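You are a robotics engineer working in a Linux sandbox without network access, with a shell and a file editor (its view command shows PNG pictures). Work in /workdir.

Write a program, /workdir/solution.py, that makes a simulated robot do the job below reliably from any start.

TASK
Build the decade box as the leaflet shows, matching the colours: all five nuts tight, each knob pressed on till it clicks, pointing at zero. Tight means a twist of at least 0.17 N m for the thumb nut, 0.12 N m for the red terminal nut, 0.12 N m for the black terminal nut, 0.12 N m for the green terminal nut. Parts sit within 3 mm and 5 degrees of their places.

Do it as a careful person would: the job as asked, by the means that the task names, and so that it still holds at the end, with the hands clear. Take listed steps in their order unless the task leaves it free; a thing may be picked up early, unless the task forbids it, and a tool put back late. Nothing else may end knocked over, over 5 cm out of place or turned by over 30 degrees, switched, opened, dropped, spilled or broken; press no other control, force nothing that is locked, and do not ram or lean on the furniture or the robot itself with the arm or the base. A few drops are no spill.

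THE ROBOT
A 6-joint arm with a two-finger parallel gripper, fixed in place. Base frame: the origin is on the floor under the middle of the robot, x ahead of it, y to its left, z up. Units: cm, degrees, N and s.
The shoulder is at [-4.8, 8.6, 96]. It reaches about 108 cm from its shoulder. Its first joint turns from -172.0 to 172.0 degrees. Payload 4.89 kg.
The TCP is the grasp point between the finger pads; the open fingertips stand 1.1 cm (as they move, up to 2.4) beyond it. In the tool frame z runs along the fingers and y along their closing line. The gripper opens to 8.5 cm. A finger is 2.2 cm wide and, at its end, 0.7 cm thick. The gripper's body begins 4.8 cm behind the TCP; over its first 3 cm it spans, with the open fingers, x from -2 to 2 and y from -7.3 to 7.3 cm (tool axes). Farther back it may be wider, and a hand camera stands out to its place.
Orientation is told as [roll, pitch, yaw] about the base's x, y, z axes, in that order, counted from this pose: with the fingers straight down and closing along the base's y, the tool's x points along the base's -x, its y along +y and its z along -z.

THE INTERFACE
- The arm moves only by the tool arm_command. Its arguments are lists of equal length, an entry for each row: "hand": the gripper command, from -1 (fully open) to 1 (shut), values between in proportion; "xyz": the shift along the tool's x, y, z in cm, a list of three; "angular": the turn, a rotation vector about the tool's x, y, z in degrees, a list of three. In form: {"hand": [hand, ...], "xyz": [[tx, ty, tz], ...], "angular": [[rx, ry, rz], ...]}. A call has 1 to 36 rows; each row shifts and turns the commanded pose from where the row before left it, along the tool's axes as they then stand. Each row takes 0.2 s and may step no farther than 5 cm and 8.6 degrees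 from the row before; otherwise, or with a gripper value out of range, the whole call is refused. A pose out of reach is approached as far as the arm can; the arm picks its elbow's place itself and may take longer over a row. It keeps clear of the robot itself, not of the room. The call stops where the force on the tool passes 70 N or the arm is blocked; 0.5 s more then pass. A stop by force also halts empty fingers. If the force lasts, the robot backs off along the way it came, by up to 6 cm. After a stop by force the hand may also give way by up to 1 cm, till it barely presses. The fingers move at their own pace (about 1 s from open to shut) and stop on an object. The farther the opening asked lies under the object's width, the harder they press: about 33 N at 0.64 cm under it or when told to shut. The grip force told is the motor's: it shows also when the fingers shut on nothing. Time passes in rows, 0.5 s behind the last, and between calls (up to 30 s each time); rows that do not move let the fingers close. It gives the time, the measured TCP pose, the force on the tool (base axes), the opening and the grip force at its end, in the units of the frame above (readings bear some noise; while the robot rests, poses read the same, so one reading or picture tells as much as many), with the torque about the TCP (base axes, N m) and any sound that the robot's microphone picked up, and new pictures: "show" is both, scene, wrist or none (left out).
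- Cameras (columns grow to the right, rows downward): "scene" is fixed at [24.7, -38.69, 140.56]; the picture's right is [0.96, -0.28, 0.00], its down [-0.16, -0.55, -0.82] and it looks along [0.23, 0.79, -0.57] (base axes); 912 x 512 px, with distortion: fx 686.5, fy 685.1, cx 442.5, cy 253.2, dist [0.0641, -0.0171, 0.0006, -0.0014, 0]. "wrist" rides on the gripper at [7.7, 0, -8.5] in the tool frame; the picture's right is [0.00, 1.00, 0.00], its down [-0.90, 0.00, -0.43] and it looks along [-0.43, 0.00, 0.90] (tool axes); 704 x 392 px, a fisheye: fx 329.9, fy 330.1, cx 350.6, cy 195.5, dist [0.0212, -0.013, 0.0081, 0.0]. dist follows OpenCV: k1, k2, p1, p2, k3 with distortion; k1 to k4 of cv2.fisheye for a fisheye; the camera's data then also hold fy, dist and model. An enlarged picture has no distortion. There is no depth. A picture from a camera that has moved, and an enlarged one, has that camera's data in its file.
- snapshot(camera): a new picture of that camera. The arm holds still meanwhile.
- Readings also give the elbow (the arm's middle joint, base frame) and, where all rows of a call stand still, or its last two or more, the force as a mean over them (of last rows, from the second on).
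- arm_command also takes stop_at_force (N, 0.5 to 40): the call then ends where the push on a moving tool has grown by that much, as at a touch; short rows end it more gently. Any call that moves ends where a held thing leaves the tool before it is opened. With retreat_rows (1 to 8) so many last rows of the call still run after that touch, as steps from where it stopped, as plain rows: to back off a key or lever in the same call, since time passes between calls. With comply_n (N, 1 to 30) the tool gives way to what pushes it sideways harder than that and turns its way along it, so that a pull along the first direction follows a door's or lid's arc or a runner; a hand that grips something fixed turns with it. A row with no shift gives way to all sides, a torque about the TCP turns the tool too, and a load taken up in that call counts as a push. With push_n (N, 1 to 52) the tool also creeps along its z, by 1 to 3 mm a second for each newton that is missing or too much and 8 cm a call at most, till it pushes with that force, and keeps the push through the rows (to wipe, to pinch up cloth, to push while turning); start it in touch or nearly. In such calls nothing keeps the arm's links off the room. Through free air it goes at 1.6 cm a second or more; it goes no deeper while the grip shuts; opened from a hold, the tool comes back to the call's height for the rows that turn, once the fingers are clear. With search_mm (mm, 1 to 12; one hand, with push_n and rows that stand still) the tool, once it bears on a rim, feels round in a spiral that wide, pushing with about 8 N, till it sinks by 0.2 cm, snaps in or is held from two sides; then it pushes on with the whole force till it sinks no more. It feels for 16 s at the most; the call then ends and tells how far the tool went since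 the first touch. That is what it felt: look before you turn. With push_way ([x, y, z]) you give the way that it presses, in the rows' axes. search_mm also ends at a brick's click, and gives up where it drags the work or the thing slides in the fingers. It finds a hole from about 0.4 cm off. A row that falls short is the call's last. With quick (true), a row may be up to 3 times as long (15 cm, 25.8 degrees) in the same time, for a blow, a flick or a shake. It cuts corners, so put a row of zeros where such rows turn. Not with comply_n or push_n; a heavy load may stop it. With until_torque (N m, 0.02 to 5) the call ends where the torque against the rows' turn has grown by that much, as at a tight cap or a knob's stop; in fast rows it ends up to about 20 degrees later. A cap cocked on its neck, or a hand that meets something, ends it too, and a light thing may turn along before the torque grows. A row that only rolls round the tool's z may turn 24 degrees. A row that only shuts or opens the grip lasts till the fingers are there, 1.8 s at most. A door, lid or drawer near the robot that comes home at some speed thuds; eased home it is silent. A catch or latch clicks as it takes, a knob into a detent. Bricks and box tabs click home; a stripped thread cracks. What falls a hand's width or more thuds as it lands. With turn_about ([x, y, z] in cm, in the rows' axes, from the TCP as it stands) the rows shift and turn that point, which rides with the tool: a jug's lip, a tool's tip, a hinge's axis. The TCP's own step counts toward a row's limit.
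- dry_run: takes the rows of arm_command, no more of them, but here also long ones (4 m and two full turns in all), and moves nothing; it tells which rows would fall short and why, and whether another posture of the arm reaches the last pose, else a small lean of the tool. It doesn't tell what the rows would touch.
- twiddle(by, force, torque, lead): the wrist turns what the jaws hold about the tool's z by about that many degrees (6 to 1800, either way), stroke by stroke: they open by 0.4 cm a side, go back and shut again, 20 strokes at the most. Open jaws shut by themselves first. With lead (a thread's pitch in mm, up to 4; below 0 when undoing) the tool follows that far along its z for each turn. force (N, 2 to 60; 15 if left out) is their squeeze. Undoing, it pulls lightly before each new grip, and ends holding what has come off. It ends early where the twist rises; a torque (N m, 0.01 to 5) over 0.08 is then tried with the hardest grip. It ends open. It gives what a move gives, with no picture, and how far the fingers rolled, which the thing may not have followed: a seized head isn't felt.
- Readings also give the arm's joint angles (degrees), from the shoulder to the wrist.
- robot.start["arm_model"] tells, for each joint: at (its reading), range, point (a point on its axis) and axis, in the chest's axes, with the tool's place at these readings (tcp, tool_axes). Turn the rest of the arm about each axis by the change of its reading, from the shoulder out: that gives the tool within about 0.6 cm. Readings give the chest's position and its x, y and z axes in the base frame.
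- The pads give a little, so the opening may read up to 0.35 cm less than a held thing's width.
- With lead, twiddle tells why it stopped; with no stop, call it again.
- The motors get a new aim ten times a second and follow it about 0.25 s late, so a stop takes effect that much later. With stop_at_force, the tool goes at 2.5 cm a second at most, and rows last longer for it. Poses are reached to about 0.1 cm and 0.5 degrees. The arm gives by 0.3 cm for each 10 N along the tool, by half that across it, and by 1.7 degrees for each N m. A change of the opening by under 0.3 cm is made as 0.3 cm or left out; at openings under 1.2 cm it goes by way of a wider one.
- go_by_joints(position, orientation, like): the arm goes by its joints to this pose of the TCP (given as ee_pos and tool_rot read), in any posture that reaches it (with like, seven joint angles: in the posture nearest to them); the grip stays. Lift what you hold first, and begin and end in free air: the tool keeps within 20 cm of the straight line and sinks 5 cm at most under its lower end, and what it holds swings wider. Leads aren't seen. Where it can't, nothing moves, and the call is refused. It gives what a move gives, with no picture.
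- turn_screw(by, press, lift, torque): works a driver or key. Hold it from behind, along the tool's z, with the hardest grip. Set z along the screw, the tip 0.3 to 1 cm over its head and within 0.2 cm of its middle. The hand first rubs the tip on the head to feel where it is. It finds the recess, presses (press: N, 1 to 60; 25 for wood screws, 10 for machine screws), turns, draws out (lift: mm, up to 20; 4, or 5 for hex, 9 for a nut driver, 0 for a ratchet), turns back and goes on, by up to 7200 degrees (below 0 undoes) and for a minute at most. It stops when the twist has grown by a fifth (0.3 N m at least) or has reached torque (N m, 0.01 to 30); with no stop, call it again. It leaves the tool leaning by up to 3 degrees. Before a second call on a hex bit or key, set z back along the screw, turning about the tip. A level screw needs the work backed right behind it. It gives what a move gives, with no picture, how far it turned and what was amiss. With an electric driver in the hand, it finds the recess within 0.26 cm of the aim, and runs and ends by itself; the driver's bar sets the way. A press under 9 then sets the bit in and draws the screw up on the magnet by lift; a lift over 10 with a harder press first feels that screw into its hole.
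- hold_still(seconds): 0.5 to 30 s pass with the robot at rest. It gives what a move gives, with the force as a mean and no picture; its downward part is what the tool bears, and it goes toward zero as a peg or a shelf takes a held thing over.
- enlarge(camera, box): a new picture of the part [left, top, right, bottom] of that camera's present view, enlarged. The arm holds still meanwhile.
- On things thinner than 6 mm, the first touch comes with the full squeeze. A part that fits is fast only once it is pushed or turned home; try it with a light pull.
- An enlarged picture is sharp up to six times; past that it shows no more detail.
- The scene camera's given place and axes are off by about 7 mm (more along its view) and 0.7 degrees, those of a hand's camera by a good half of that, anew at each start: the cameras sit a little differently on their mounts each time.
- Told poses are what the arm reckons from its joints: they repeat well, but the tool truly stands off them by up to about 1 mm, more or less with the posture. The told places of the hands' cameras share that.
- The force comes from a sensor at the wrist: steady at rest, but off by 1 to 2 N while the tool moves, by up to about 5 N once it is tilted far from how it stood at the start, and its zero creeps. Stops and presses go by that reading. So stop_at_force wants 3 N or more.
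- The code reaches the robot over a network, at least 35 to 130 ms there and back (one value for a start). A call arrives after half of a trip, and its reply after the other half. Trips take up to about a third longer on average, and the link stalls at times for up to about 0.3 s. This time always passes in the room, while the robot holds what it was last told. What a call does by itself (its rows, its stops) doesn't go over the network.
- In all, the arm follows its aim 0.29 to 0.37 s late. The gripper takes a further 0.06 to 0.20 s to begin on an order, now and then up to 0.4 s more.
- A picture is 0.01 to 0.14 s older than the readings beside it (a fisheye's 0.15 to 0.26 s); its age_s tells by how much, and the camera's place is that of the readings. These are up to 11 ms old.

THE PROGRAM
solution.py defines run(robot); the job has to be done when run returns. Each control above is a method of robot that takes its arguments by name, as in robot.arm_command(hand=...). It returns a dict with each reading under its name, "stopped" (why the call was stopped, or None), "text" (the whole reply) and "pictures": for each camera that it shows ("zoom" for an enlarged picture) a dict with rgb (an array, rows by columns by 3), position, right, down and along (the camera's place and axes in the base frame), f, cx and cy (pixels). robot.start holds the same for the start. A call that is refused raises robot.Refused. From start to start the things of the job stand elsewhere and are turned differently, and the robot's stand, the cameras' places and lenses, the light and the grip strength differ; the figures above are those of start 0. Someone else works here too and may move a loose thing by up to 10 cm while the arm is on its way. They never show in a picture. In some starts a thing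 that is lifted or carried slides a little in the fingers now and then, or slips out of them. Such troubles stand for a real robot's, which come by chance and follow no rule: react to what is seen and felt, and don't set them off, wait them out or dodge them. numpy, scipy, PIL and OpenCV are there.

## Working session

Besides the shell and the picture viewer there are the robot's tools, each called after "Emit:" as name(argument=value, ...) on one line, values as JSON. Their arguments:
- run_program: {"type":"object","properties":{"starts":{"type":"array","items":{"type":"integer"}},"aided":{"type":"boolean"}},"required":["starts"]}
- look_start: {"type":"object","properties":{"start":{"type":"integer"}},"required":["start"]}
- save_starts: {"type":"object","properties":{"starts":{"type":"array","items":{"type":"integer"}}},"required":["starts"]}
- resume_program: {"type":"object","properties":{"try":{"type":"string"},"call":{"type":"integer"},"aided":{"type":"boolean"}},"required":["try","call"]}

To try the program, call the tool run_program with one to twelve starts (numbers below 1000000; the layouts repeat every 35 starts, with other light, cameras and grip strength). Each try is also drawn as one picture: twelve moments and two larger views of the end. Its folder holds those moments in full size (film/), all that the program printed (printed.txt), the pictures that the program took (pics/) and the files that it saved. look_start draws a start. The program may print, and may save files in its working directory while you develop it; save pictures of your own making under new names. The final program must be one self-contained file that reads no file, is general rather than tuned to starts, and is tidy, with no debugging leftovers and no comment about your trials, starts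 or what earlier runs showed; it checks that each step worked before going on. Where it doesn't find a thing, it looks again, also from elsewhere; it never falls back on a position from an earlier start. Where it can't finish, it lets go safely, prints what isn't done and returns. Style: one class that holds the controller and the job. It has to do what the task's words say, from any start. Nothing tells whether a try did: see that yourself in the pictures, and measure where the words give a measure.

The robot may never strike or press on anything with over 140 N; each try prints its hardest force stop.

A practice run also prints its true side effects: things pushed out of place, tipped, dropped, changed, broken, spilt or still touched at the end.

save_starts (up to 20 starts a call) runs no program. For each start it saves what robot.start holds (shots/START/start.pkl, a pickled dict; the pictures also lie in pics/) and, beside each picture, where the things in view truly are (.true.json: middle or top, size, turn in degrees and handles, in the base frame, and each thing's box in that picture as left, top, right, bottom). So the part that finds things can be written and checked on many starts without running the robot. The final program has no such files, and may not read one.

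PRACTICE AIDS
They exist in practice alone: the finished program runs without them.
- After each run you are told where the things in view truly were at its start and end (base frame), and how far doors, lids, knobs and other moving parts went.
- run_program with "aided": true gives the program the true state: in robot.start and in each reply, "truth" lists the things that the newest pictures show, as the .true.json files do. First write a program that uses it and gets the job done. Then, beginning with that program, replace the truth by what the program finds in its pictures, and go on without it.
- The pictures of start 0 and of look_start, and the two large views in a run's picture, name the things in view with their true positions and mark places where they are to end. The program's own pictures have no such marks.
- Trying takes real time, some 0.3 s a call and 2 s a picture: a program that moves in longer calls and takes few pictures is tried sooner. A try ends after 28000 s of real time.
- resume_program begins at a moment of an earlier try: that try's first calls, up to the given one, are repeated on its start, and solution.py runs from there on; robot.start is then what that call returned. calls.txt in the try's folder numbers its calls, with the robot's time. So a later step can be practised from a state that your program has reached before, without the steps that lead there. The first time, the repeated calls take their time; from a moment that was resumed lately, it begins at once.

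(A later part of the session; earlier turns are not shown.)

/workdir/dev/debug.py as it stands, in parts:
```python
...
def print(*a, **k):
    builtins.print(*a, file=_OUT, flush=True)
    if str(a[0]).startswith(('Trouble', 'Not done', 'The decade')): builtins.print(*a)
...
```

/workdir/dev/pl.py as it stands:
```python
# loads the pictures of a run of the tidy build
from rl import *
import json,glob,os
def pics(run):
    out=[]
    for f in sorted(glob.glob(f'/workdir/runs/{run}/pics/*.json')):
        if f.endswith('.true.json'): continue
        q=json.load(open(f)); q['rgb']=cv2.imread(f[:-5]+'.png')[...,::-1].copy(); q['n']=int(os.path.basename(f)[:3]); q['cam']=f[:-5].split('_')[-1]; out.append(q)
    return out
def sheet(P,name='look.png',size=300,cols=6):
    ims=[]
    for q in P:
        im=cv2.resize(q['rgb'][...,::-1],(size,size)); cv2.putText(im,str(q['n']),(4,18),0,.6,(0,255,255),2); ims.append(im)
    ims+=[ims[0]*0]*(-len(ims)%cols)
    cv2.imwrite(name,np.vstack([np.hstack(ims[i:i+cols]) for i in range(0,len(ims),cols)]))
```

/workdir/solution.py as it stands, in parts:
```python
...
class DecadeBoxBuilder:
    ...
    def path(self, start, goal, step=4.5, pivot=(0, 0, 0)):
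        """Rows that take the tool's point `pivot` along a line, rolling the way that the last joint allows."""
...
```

View /workdir/dev/look.png

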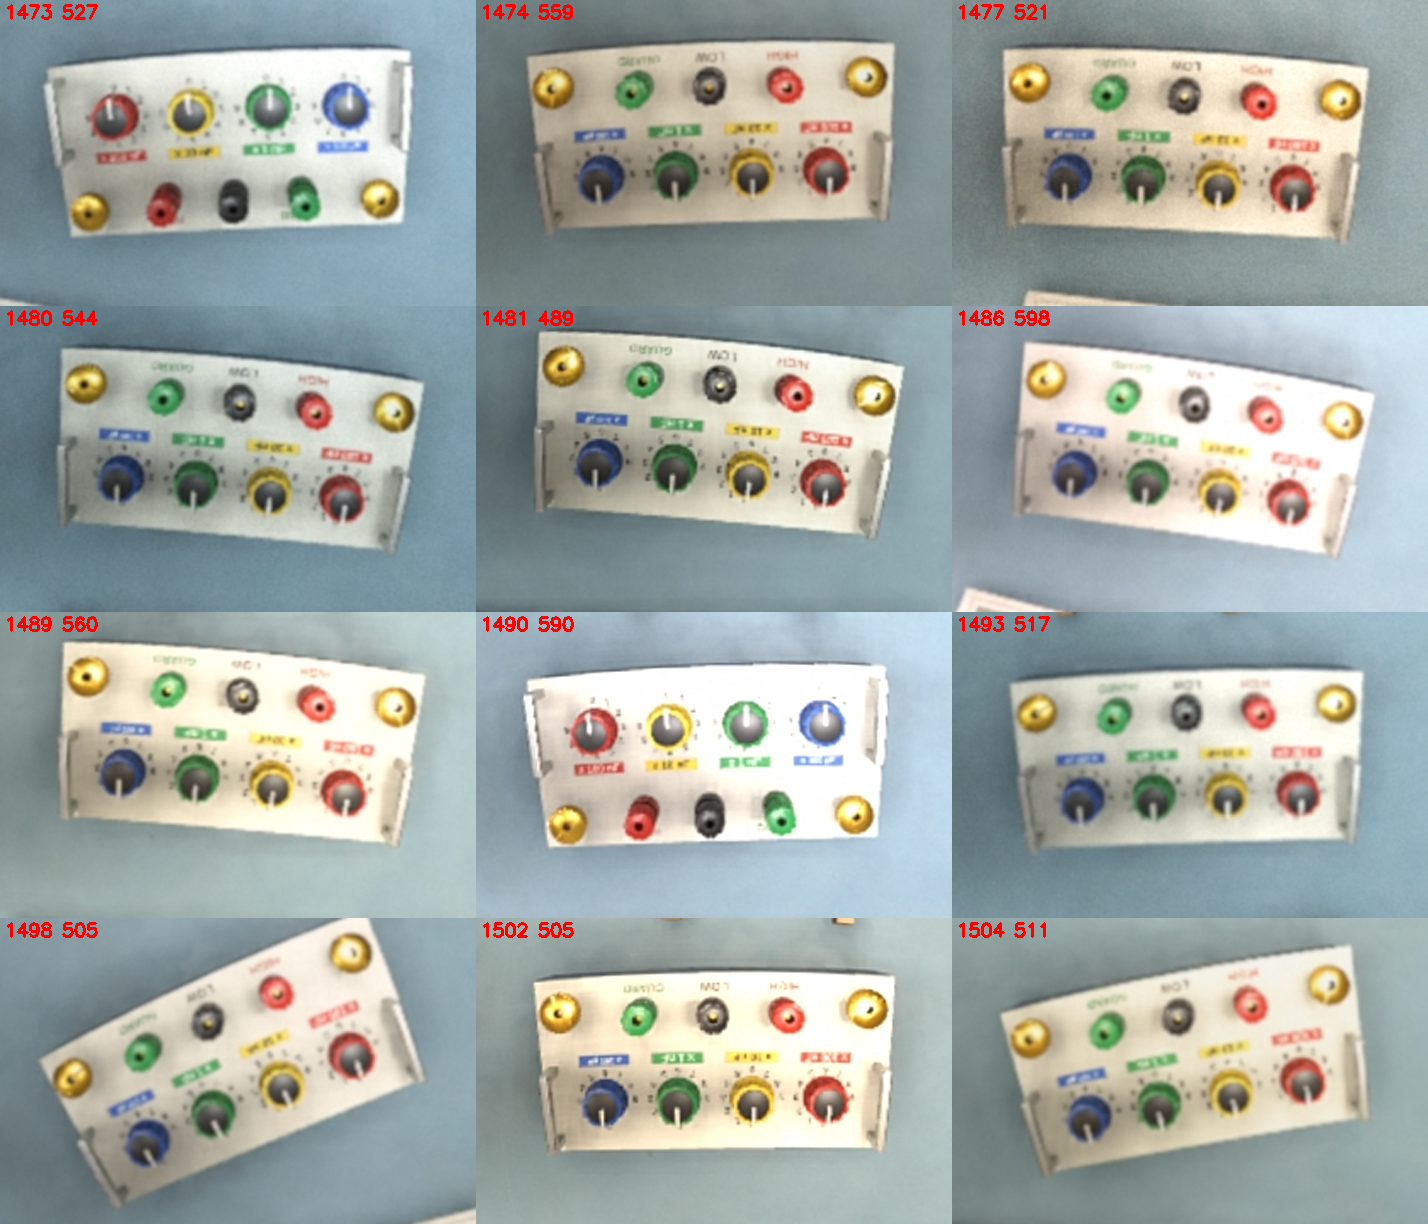

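```bash
cd /workdir/dev && cat > _a.py <<'EOF'
import numpy as np, glob
# end truth as told by the runs: case(x,y,turn), panel, 3 collars, 2 thumb nuts, 3 nuts, 4 knobs(x,y,turn)
R={
1473:[(65.6,57.0,97),(65.7,57.0,97),(69.4,53.3),(68.8,57.5),(68.3,61.6),(70.4,48.5),(68.1,66.5),(69.3,53.3),(68.8,57.4),(68.3,61.6),(64.3,50.0,97),(63.8,54.5,98),(63.1,59.1,96),(62.6,63.7,97)],
1474:[(68.4,54.2,-89),(68.5,54.3,-89),(65.2,58.4),(65.2,54.2),(65.2,50.0),(64.9,45.0),(64.7,63.2),(65.1,58.4),(65.2,54.2),(65.2,50.0),(70.6,61.1,-89),(70.6,56.6,-89),(70.7,52.0,-89),(70.7,47.4,-90)],
1477:[(72.5,-25.7,-133),(72.5,-25.7,-133),(73.0,-20.5),(70.2,-23.5),(67.3,-26.6),(63.6,-29.9),(76.1,-16.6),(73.0,-20.4),(70.2,-23.5),(67.3,-26.6),(78.8,-22.1,-132),(75.7,-25.5,-133),(72.6,-28.8,-133),(69.4,-32.2,-134)],
1480:[(79.4,41.3,-90),(79.4,41.3,-90),(76.2,45.5),(76.2,41.3),(76.2,37.1),(75.7,32.2),(75.8,50.4),(76.2,45.5),(76.2,41.3),(76.1,37.1),(81.7,48.1,-89),(81.6,43.6,-91),(81.6,39.0,-91),(81.5,34.4,-91)],
1481:[(63.9,44.1,-90),(64.0,44.0,-90),(60.8,48.2),(60.7,44.1),(60.8,39.9),(60.3,35.0),(60.4,53.2),(60.8,48.3),(60.7,44.1),(60.7,39.9),(66.2,51.0,-89),(66.2,46.3,-90),(66.2,41.8,-90),(66.2,37.2,-89)],
1486:[(78.7,42.5,-92),(78.7,42.6,-92),(75.6,46.8),(75.5,42.6),(75.4,38.4),(74.9,33.5),(75.4,51.7),(75.6,46.8),(75.5,42.6),(75.4,38.4),(81.2,49.3,-91),(81.0,44.8,-92),(80.9,40.2,-92),(80.8,35.5,-91)],
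1489:[(76.8,40.0,-96),(76.8,40.0,-95),(74.0,44.4),(73.6,40.3),(73.2,36.1),(74.1,49.4),(72.3,31.3),(74.0,44.5),(73.6,40.3),(73.2,36.1),(79.7,46.6,-96),(79.2,42.1,-96),(78.8,37.5,-96),(78.3,32.9,-96)],
1490:[(57.2,50.8,95),(57.2,50.7,95),(60.8,46.8),(60.4,51.0),(60.0,55.2),(60.1,60.1),(61.6,42.0),(60.8,46.8),(60.4,51.0),(60.1,55.2),(55.7,43.7,96),(55.3,48.3,95),(54.9,52.9,94),(54.5,57.5,95)],
1493:[(63.2,51.0,-89),(63.3,51.1,-89),(59.9,55.2),(60.0,51.0),(60.1,46.7),(59.5,60.1),(59.8,41.9),(59.9,55.2),(60.0,51.0),(60.1,46.8),(65.3,58.0,-90),(65.4,53.4,-90),(65.5,48.8,-89),(65.6,44.2,-89)],
1498:[(70.1,41.1,-88),(70.1,41.1,-88),(66.8,45.1),(66.9,40.9),(67.1,36.7),(66.1,50.0),(66.9,31.8),(66.7,45.1),(66.9,40.9),(67.1,36.7),(72.1,48.1,-87),(72.3,43.5,-87),(72.4,38.9,-87),(72.6,34.3,-86)],
1502:[(61.7,48.4,-89),(61.7,48.4,-89),(58.4,52.5),(58.5,48.3),(58.5,44.1),(57.9,57.4),(58.3,39.2),(58.4,52.5),(58.5,48.3),(58.6,44.1),(63.7,55.4,-88),(63.9,50.8,-88),(64.0,46.2,-88),(64.0,41.6,-89)],
1504:[(70.5,45.8,-86),(70.5,45.9,-85),(67.0,49.8),(67.3,45.6),(67.6,41.4),(67.6,36.5),(66.2,54.7),(67.0,49.8),(67.3,45.6),(67.6,41.4),(72.2,52.9,-85),(72.5,48.3,-85),(72.9,43.8,-84),(73.2,39.2,-84)]}
N=np.array([(0,0),(-4.2,-3.2),(0,-3.2),(4.2,-3.2),(-9.1,-3.6),(9.1,-3.6),(-4.2,-3.2),(0,-3.2),(4.2,-3.2),(-6.9,2.2),(-2.3,2.2),(2.3,2.2),(6.9,2.2)])
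for s,r in R.items():
    c=r[0]; a=np.radians(c[2]); M=np.array([[np.cos(a),np.sin(a)],[-np.sin(a),np.cos(a)]])
    L=np.array([M@(np.array(p[:2])-c[:2]) for p in r[1:]])
    L[4:6]=L[4:6][np.argsort(L[4:6,0])]
    tw=open(f'/workdir/runs/036_start{s}/calls.txt').read().count('twiddle')
    print(s,'worst offset mm %.1f'%(10*np.linalg.norm(L-N,axis=1).max()),'worst turn',max(abs(p[2]-c[2]) for p in r[1:] if len(p)==3),'twiddle calls',tw)
EOF
OMP_NUM_THREADS=1 python3 _a.py; grep -n -E "9\.1|6\.9|4\.2" ../src/b_models.py | head; for d in ../runs/036_*; do cmp $d/solution.py ../solution.py; done; echo same-file-check-done
cat > _b.py <<'EOF'
from pl import *
import re
ims=[]
for d in sorted(glob.glob('/workdir/runs/036_*')):
    P=[q for q in pics(os.path.basename(d)) if q['cam']=='zoom' and q['n']<260]
    best=None
    for q in P:
        im=cv2.resize(q['rgb'],(120,120)); h=cv2.cvtColor(im,cv2.COLOR_RGB2HSV)
        g=((h[...,0]>50)&(h[...,0]<85)&(h[...,1]>90)).mean(); w=((h[...,1]<40)&(h[...,2]>170)).mean()
        q['g']=g
    # the last close view in which the green board is in sight
    C=[q for q in P if .06<q['g']<.5 and abs(q['position'][2]-95)<15]
    print(d[-4:],[q['n'] for q in C][-8:])
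EOF
OMP_NUM_THREADS=1 python3 _b.py
```

```text
1473 worst offset mm 1.5 worst turn 1 twiddle calls 5
1474 worst offset mm 1.4 worst turn 1 twiddle calls 5
1477 worst offset mm 1.0 worst turn 1 twiddle calls 7
1480 worst offset mm 1.4 worst turn 1 twiddle calls 5
1481 worst offset mm 1.4 worst turn 1 twiddle calls 5
1486 worst offset mm 1.4 worst turn 1 twiddle calls 5
1489 worst offset mm 1.3 worst turn 1 twiddle calls 5
1490 worst offset mm 1.3 worst turn 1 twiddle calls 5
1493 worst offset mm 1.4 worst turn 1 twiddle calls 5
1498 worst offset mm 1.1 worst turn 2 twiddle calls 5
1502 worst offset mm 1.0 worst turn 1 twiddle calls 5
1504 worst offset mm 1.5 worst turn 2 twiddle calls 7
11:DIALS = {"red": (-6.9, 2.2), "yellow": (-2.3, 2.2), "green": (2.3, 2.2), "blue": (6.9, 2.2)}
12:POSTS = {"red": (-4.2, -3.2), "black": (0.0, -3.2), "green": (4.2, -3.2)}
13:STUDS = [(-9.1, -3.6), (9.1, -3.6)]
239:              block("hand", (1.1, 4.2), -11.5, -7, (-4.2, 0))]
same-file-check-done
1473 [85, 87, 93, 94, 109, 121, 133, 135]
1474 [88, 103, 105, 114, 120, 121, 143, 144]
1477 [66, 67, 70, 72, 79, 88, 122, 130]
1480 [88, 94, 95, 105, 130, 141, 142, 144]
1481 [84, 94, 106, 107, 117, 118, 121, 259]
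1486 [64, 144, 148, 155, 165, 184]
1489 [45, 85, 87, 89, 104, 111, 120, 140]
1490 [95, 100, 105, 106, 120, 121, 132, 143]
1493 [111, 118, 119, 130, 131, 138, 139, 142]
1498 [72, 74, 77, 83, 84, 92, 93, 116]
1502 [10, 43, 68, 71, 73, 80, 92, 129]
1504 [68, 69, 72, 74, 89, 96, 104, 124]
```

```bash
cd /workdir/dev && cat > _b.py <<'EOF'
from pl import *
cases={1473:(65.6,57.0),1474:(68.4,54.2),1477:(72.5,-25.7),1480:(79.4,41.3),1481:(63.9,44.1),1486:(78.7,42.5),1489:(76.8,40.0),1490:(57.2,50.8),1493:(63.2,51.0),1498:(70.1,41.1),1502:(61.7,48.4),1504:(70.5,45.8)}
out=[]
for s,c in cases.items():
    P=[q for q in pics(f'036_start{s}') if q['cam']=='zoom' and q['n']<260]
    C=[]
    for q in P:
        p=np.array([*c,76.])-np.array(q['position']); z=p@np.array(q['along'])
        u=q['cx']+q['f']*(p@np.array(q['right']))/z; v=q['cy']+q['f']*(p@np.array(q['down']))/z
        H,W=q['rgb'].shape[:2]
        if not(.3*W<u<.7*W and .25*H<v<.75*H): continue
        r=int(q['f']*4/z); im=q['rgb'][max(0,int(v)-r):int(v)+r,max(0,int(u)-r):int(u)+r]
        h=cv2.cvtColor(im,cv2.COLOR_RGB2HSV)
        g=((h[...,0]>50)&(h[...,0]<92)&(h[...,1]>70)).mean()
        if g>.2 and q['f']*10/z<.6*W: C.append(q)
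    q=C[-1]; im=cv2.resize(q['rgb'][...,::-1],(380,int(380*q['rgb'].shape[0]/q['rgb'].shape[1])))
    t=np.zeros((380,380,3),np.uint8); t[:min(380,im.shape[0])]=im[:380]
    cv2.putText(t,f"{s} {q['n']}",(4,18),0,.6,(0,255,255),2); out.append(t)
cv2.imwrite('look.png',np.vstack([np.hstack(out[i:i+4]) for i in range(0,12,4)]))
EOF
OMP_NUM_THREADS=1 python3 _b.py; grep -n -B1 -A1 twiddle ../runs/036_start1477/calls.txt | tr '\n' ';'; echo; grep -n twiddle ../runs/036_start1504/calls.txt | tr '\n' ';'
```

```text
155-155 378.5 s arm_command;156:156 410.9 s twiddle;157:157 434.6 s twiddle;158-158 435.9 s arm_command;--;194-194 530.7 s arm_command;195:195 575.7 s twiddle;196:196 598.5 s twiddle;197-197 599.6 s arm_command;--;289-289 782.3 s arm_command;290:290 798.0 s twiddle;291-291 799.1 s arm_command;--;323-323 887.3 s arm_command;324:324 902.5 s twiddle;325-325 903.6 s arm_command;--;359-359 991.9 s arm_command;360:360 1004.3 s twiddle;361-361 1005.6 s arm_command;
156:156 400.4 s twiddle;157:157 413.1 s twiddle;191:191 556.8 s twiddle;192:192 621.4 s twiddle;285:285 816.8 s twiddle;319:319 921.8 s twiddle;353:353 1028.8 s twiddle;
```

View /workdir/dev/look.png

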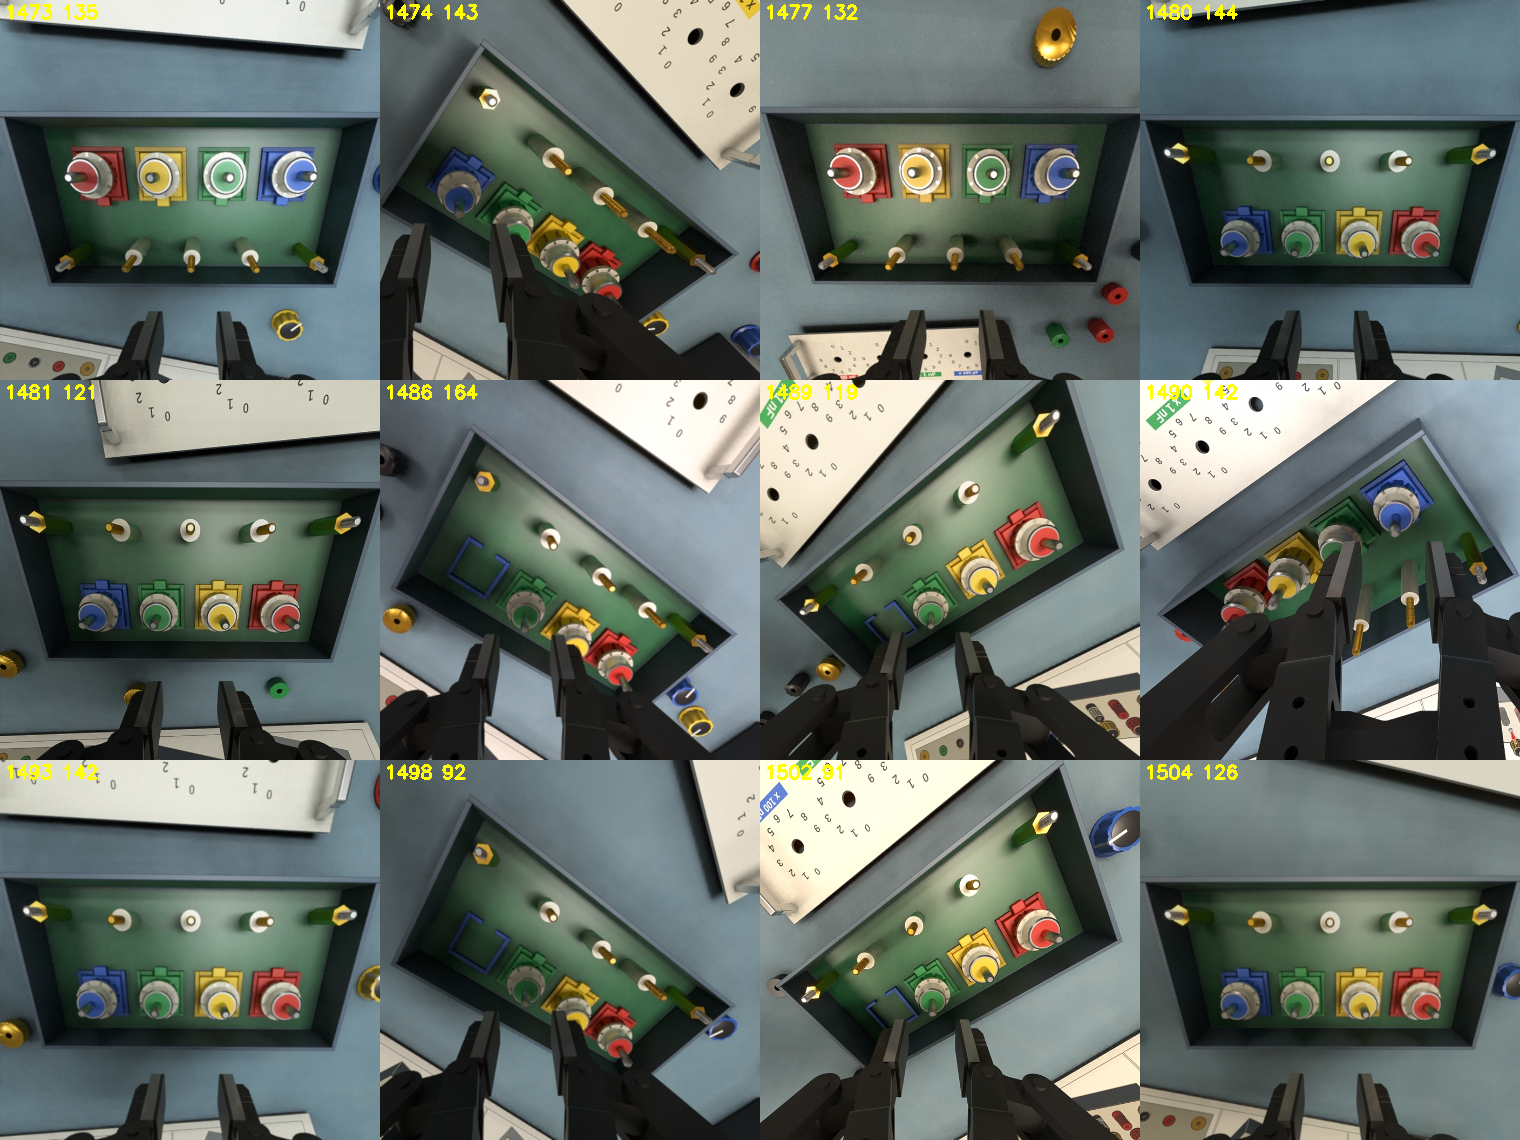

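```bash
cd /workdir/dev && cat > _b.py <<'EOF'
from pl import *
out=[]
for s,n,c,t in ((1486,164,(78.7,42.5),-92),(1489,119,(76.8,40.0),-96),(1498,92,(70.1,41.1),-88),(1502,91,(61.7,48.4),-89)):
    a=np.radians(t); seat=np.array([c[0]+6.9*np.cos(a)-2.2*np.sin(a),c[1]+6.9*np.sin(a)+2.2*np.cos(a),76.5])
    C=[]
    for q in pics(f'036_start{s}'):
        if q['cam']!='zoom' or not n+1<q['n']<n+34: continue
        p=seat-np.array(q['position']); z=p@np.array(q['along'])
        u=q['cx']+q['f']*(p@np.array(q['right']))/z; v=q['cy']+q['f']*(p@np.array(q['down']))/z
        H,W=q['rgb'].shape[:2]
        if .08*W<u<.92*W and .08*H<v<.92*H: C.append(q)
    C=C[:5]
    row=[]
    for q in C:
        im=cv2.resize(q['rgb'][...,::-1],(280,280)); cv2.putText(im,f"{s} {q['n']}",(4,18),0,.6,(0,255,255),2); row.append(im)
    row+=[row[0]*0]*(5-len(row)); out.append(np.hstack(row))
cv2.imwrite('look.png',np.vstack(out))
EOF
OMP_NUM_THREADS=1 python3 _b.py; python3 lint.py 2>&1 | tail -5; grep -n -i -E "open\(|imwrite|np\.save|pickle|truth|debug|start [0-9]|trial" ../solution.py; grep -n "^class \|^import\|^from\|print(" ../solution.py
```

```text
unused fn run
1638 lines
7:from types import SimpleNamespace
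9:import cv2
10:import numpy as np
11:from scipy import ndimage
12:from scipy.optimize import least_squares, linear_sum_assignment
13:from scipy.spatial.transform import Rotation
857:class DecadeBoxBuilder:
1601:                print(f"Trouble: {trouble}.")
1633:        print("Not done: " + ", ".join(missing) + "." if missing else "The decade box is built.")
```

View /workdir/dev/look.png

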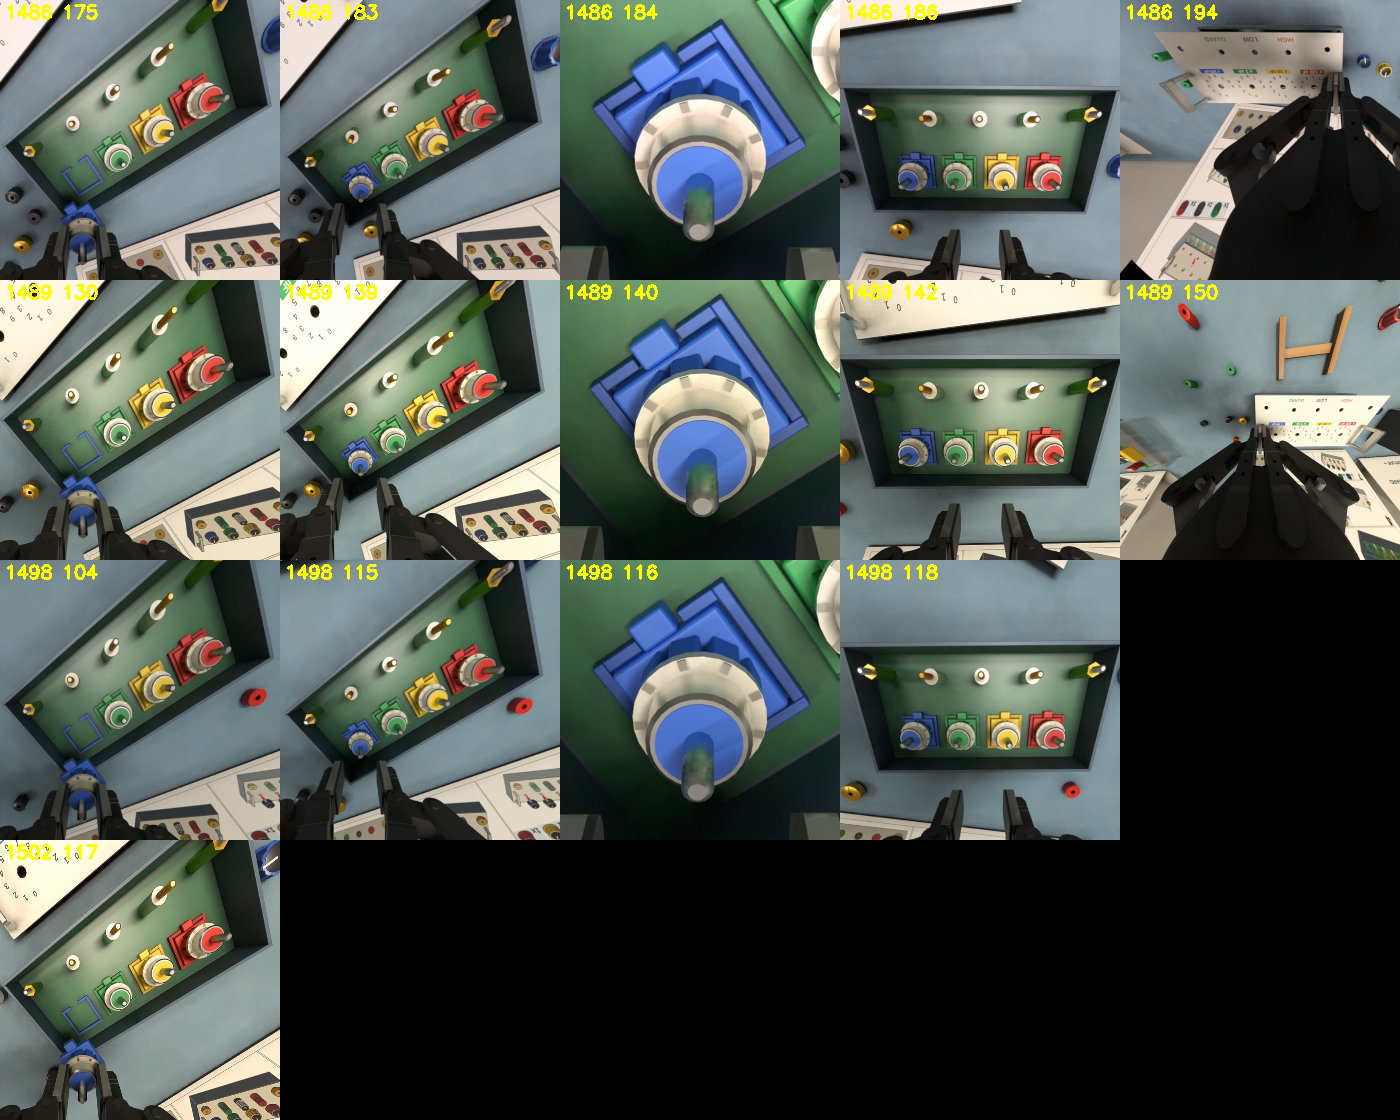

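```bash
cd /workdir/dev && cat > _b.py <<'EOF'
from pl import *
sheet([q for q in pics('036_start1502') if q['cam']=='zoom' and 120<q['n']<134],cols=4,size=320)
EOF
OMP_NUM_THREADS=1 python3 _b.py; cp ../solution.py solution_036.py; md5sum ../solution.py
```

```text
0f7964e6d039a45d0d6c5c70c82b6bae  ../solution.py
```

View /workdir/dev/look.png

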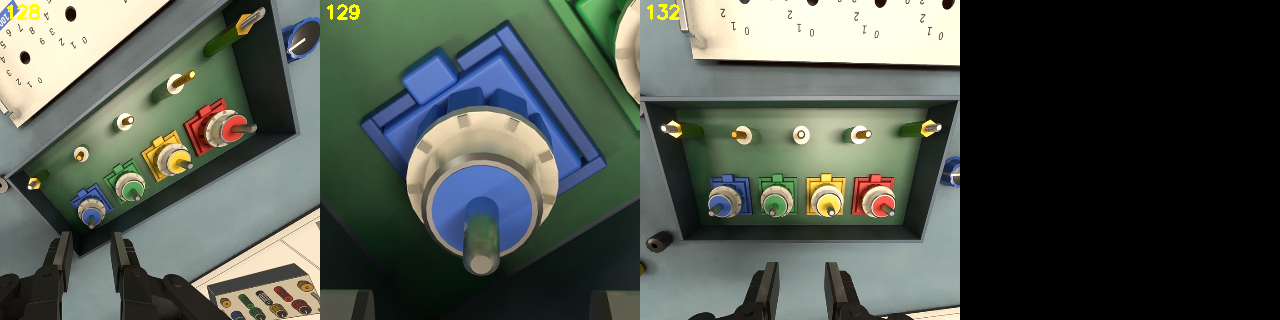

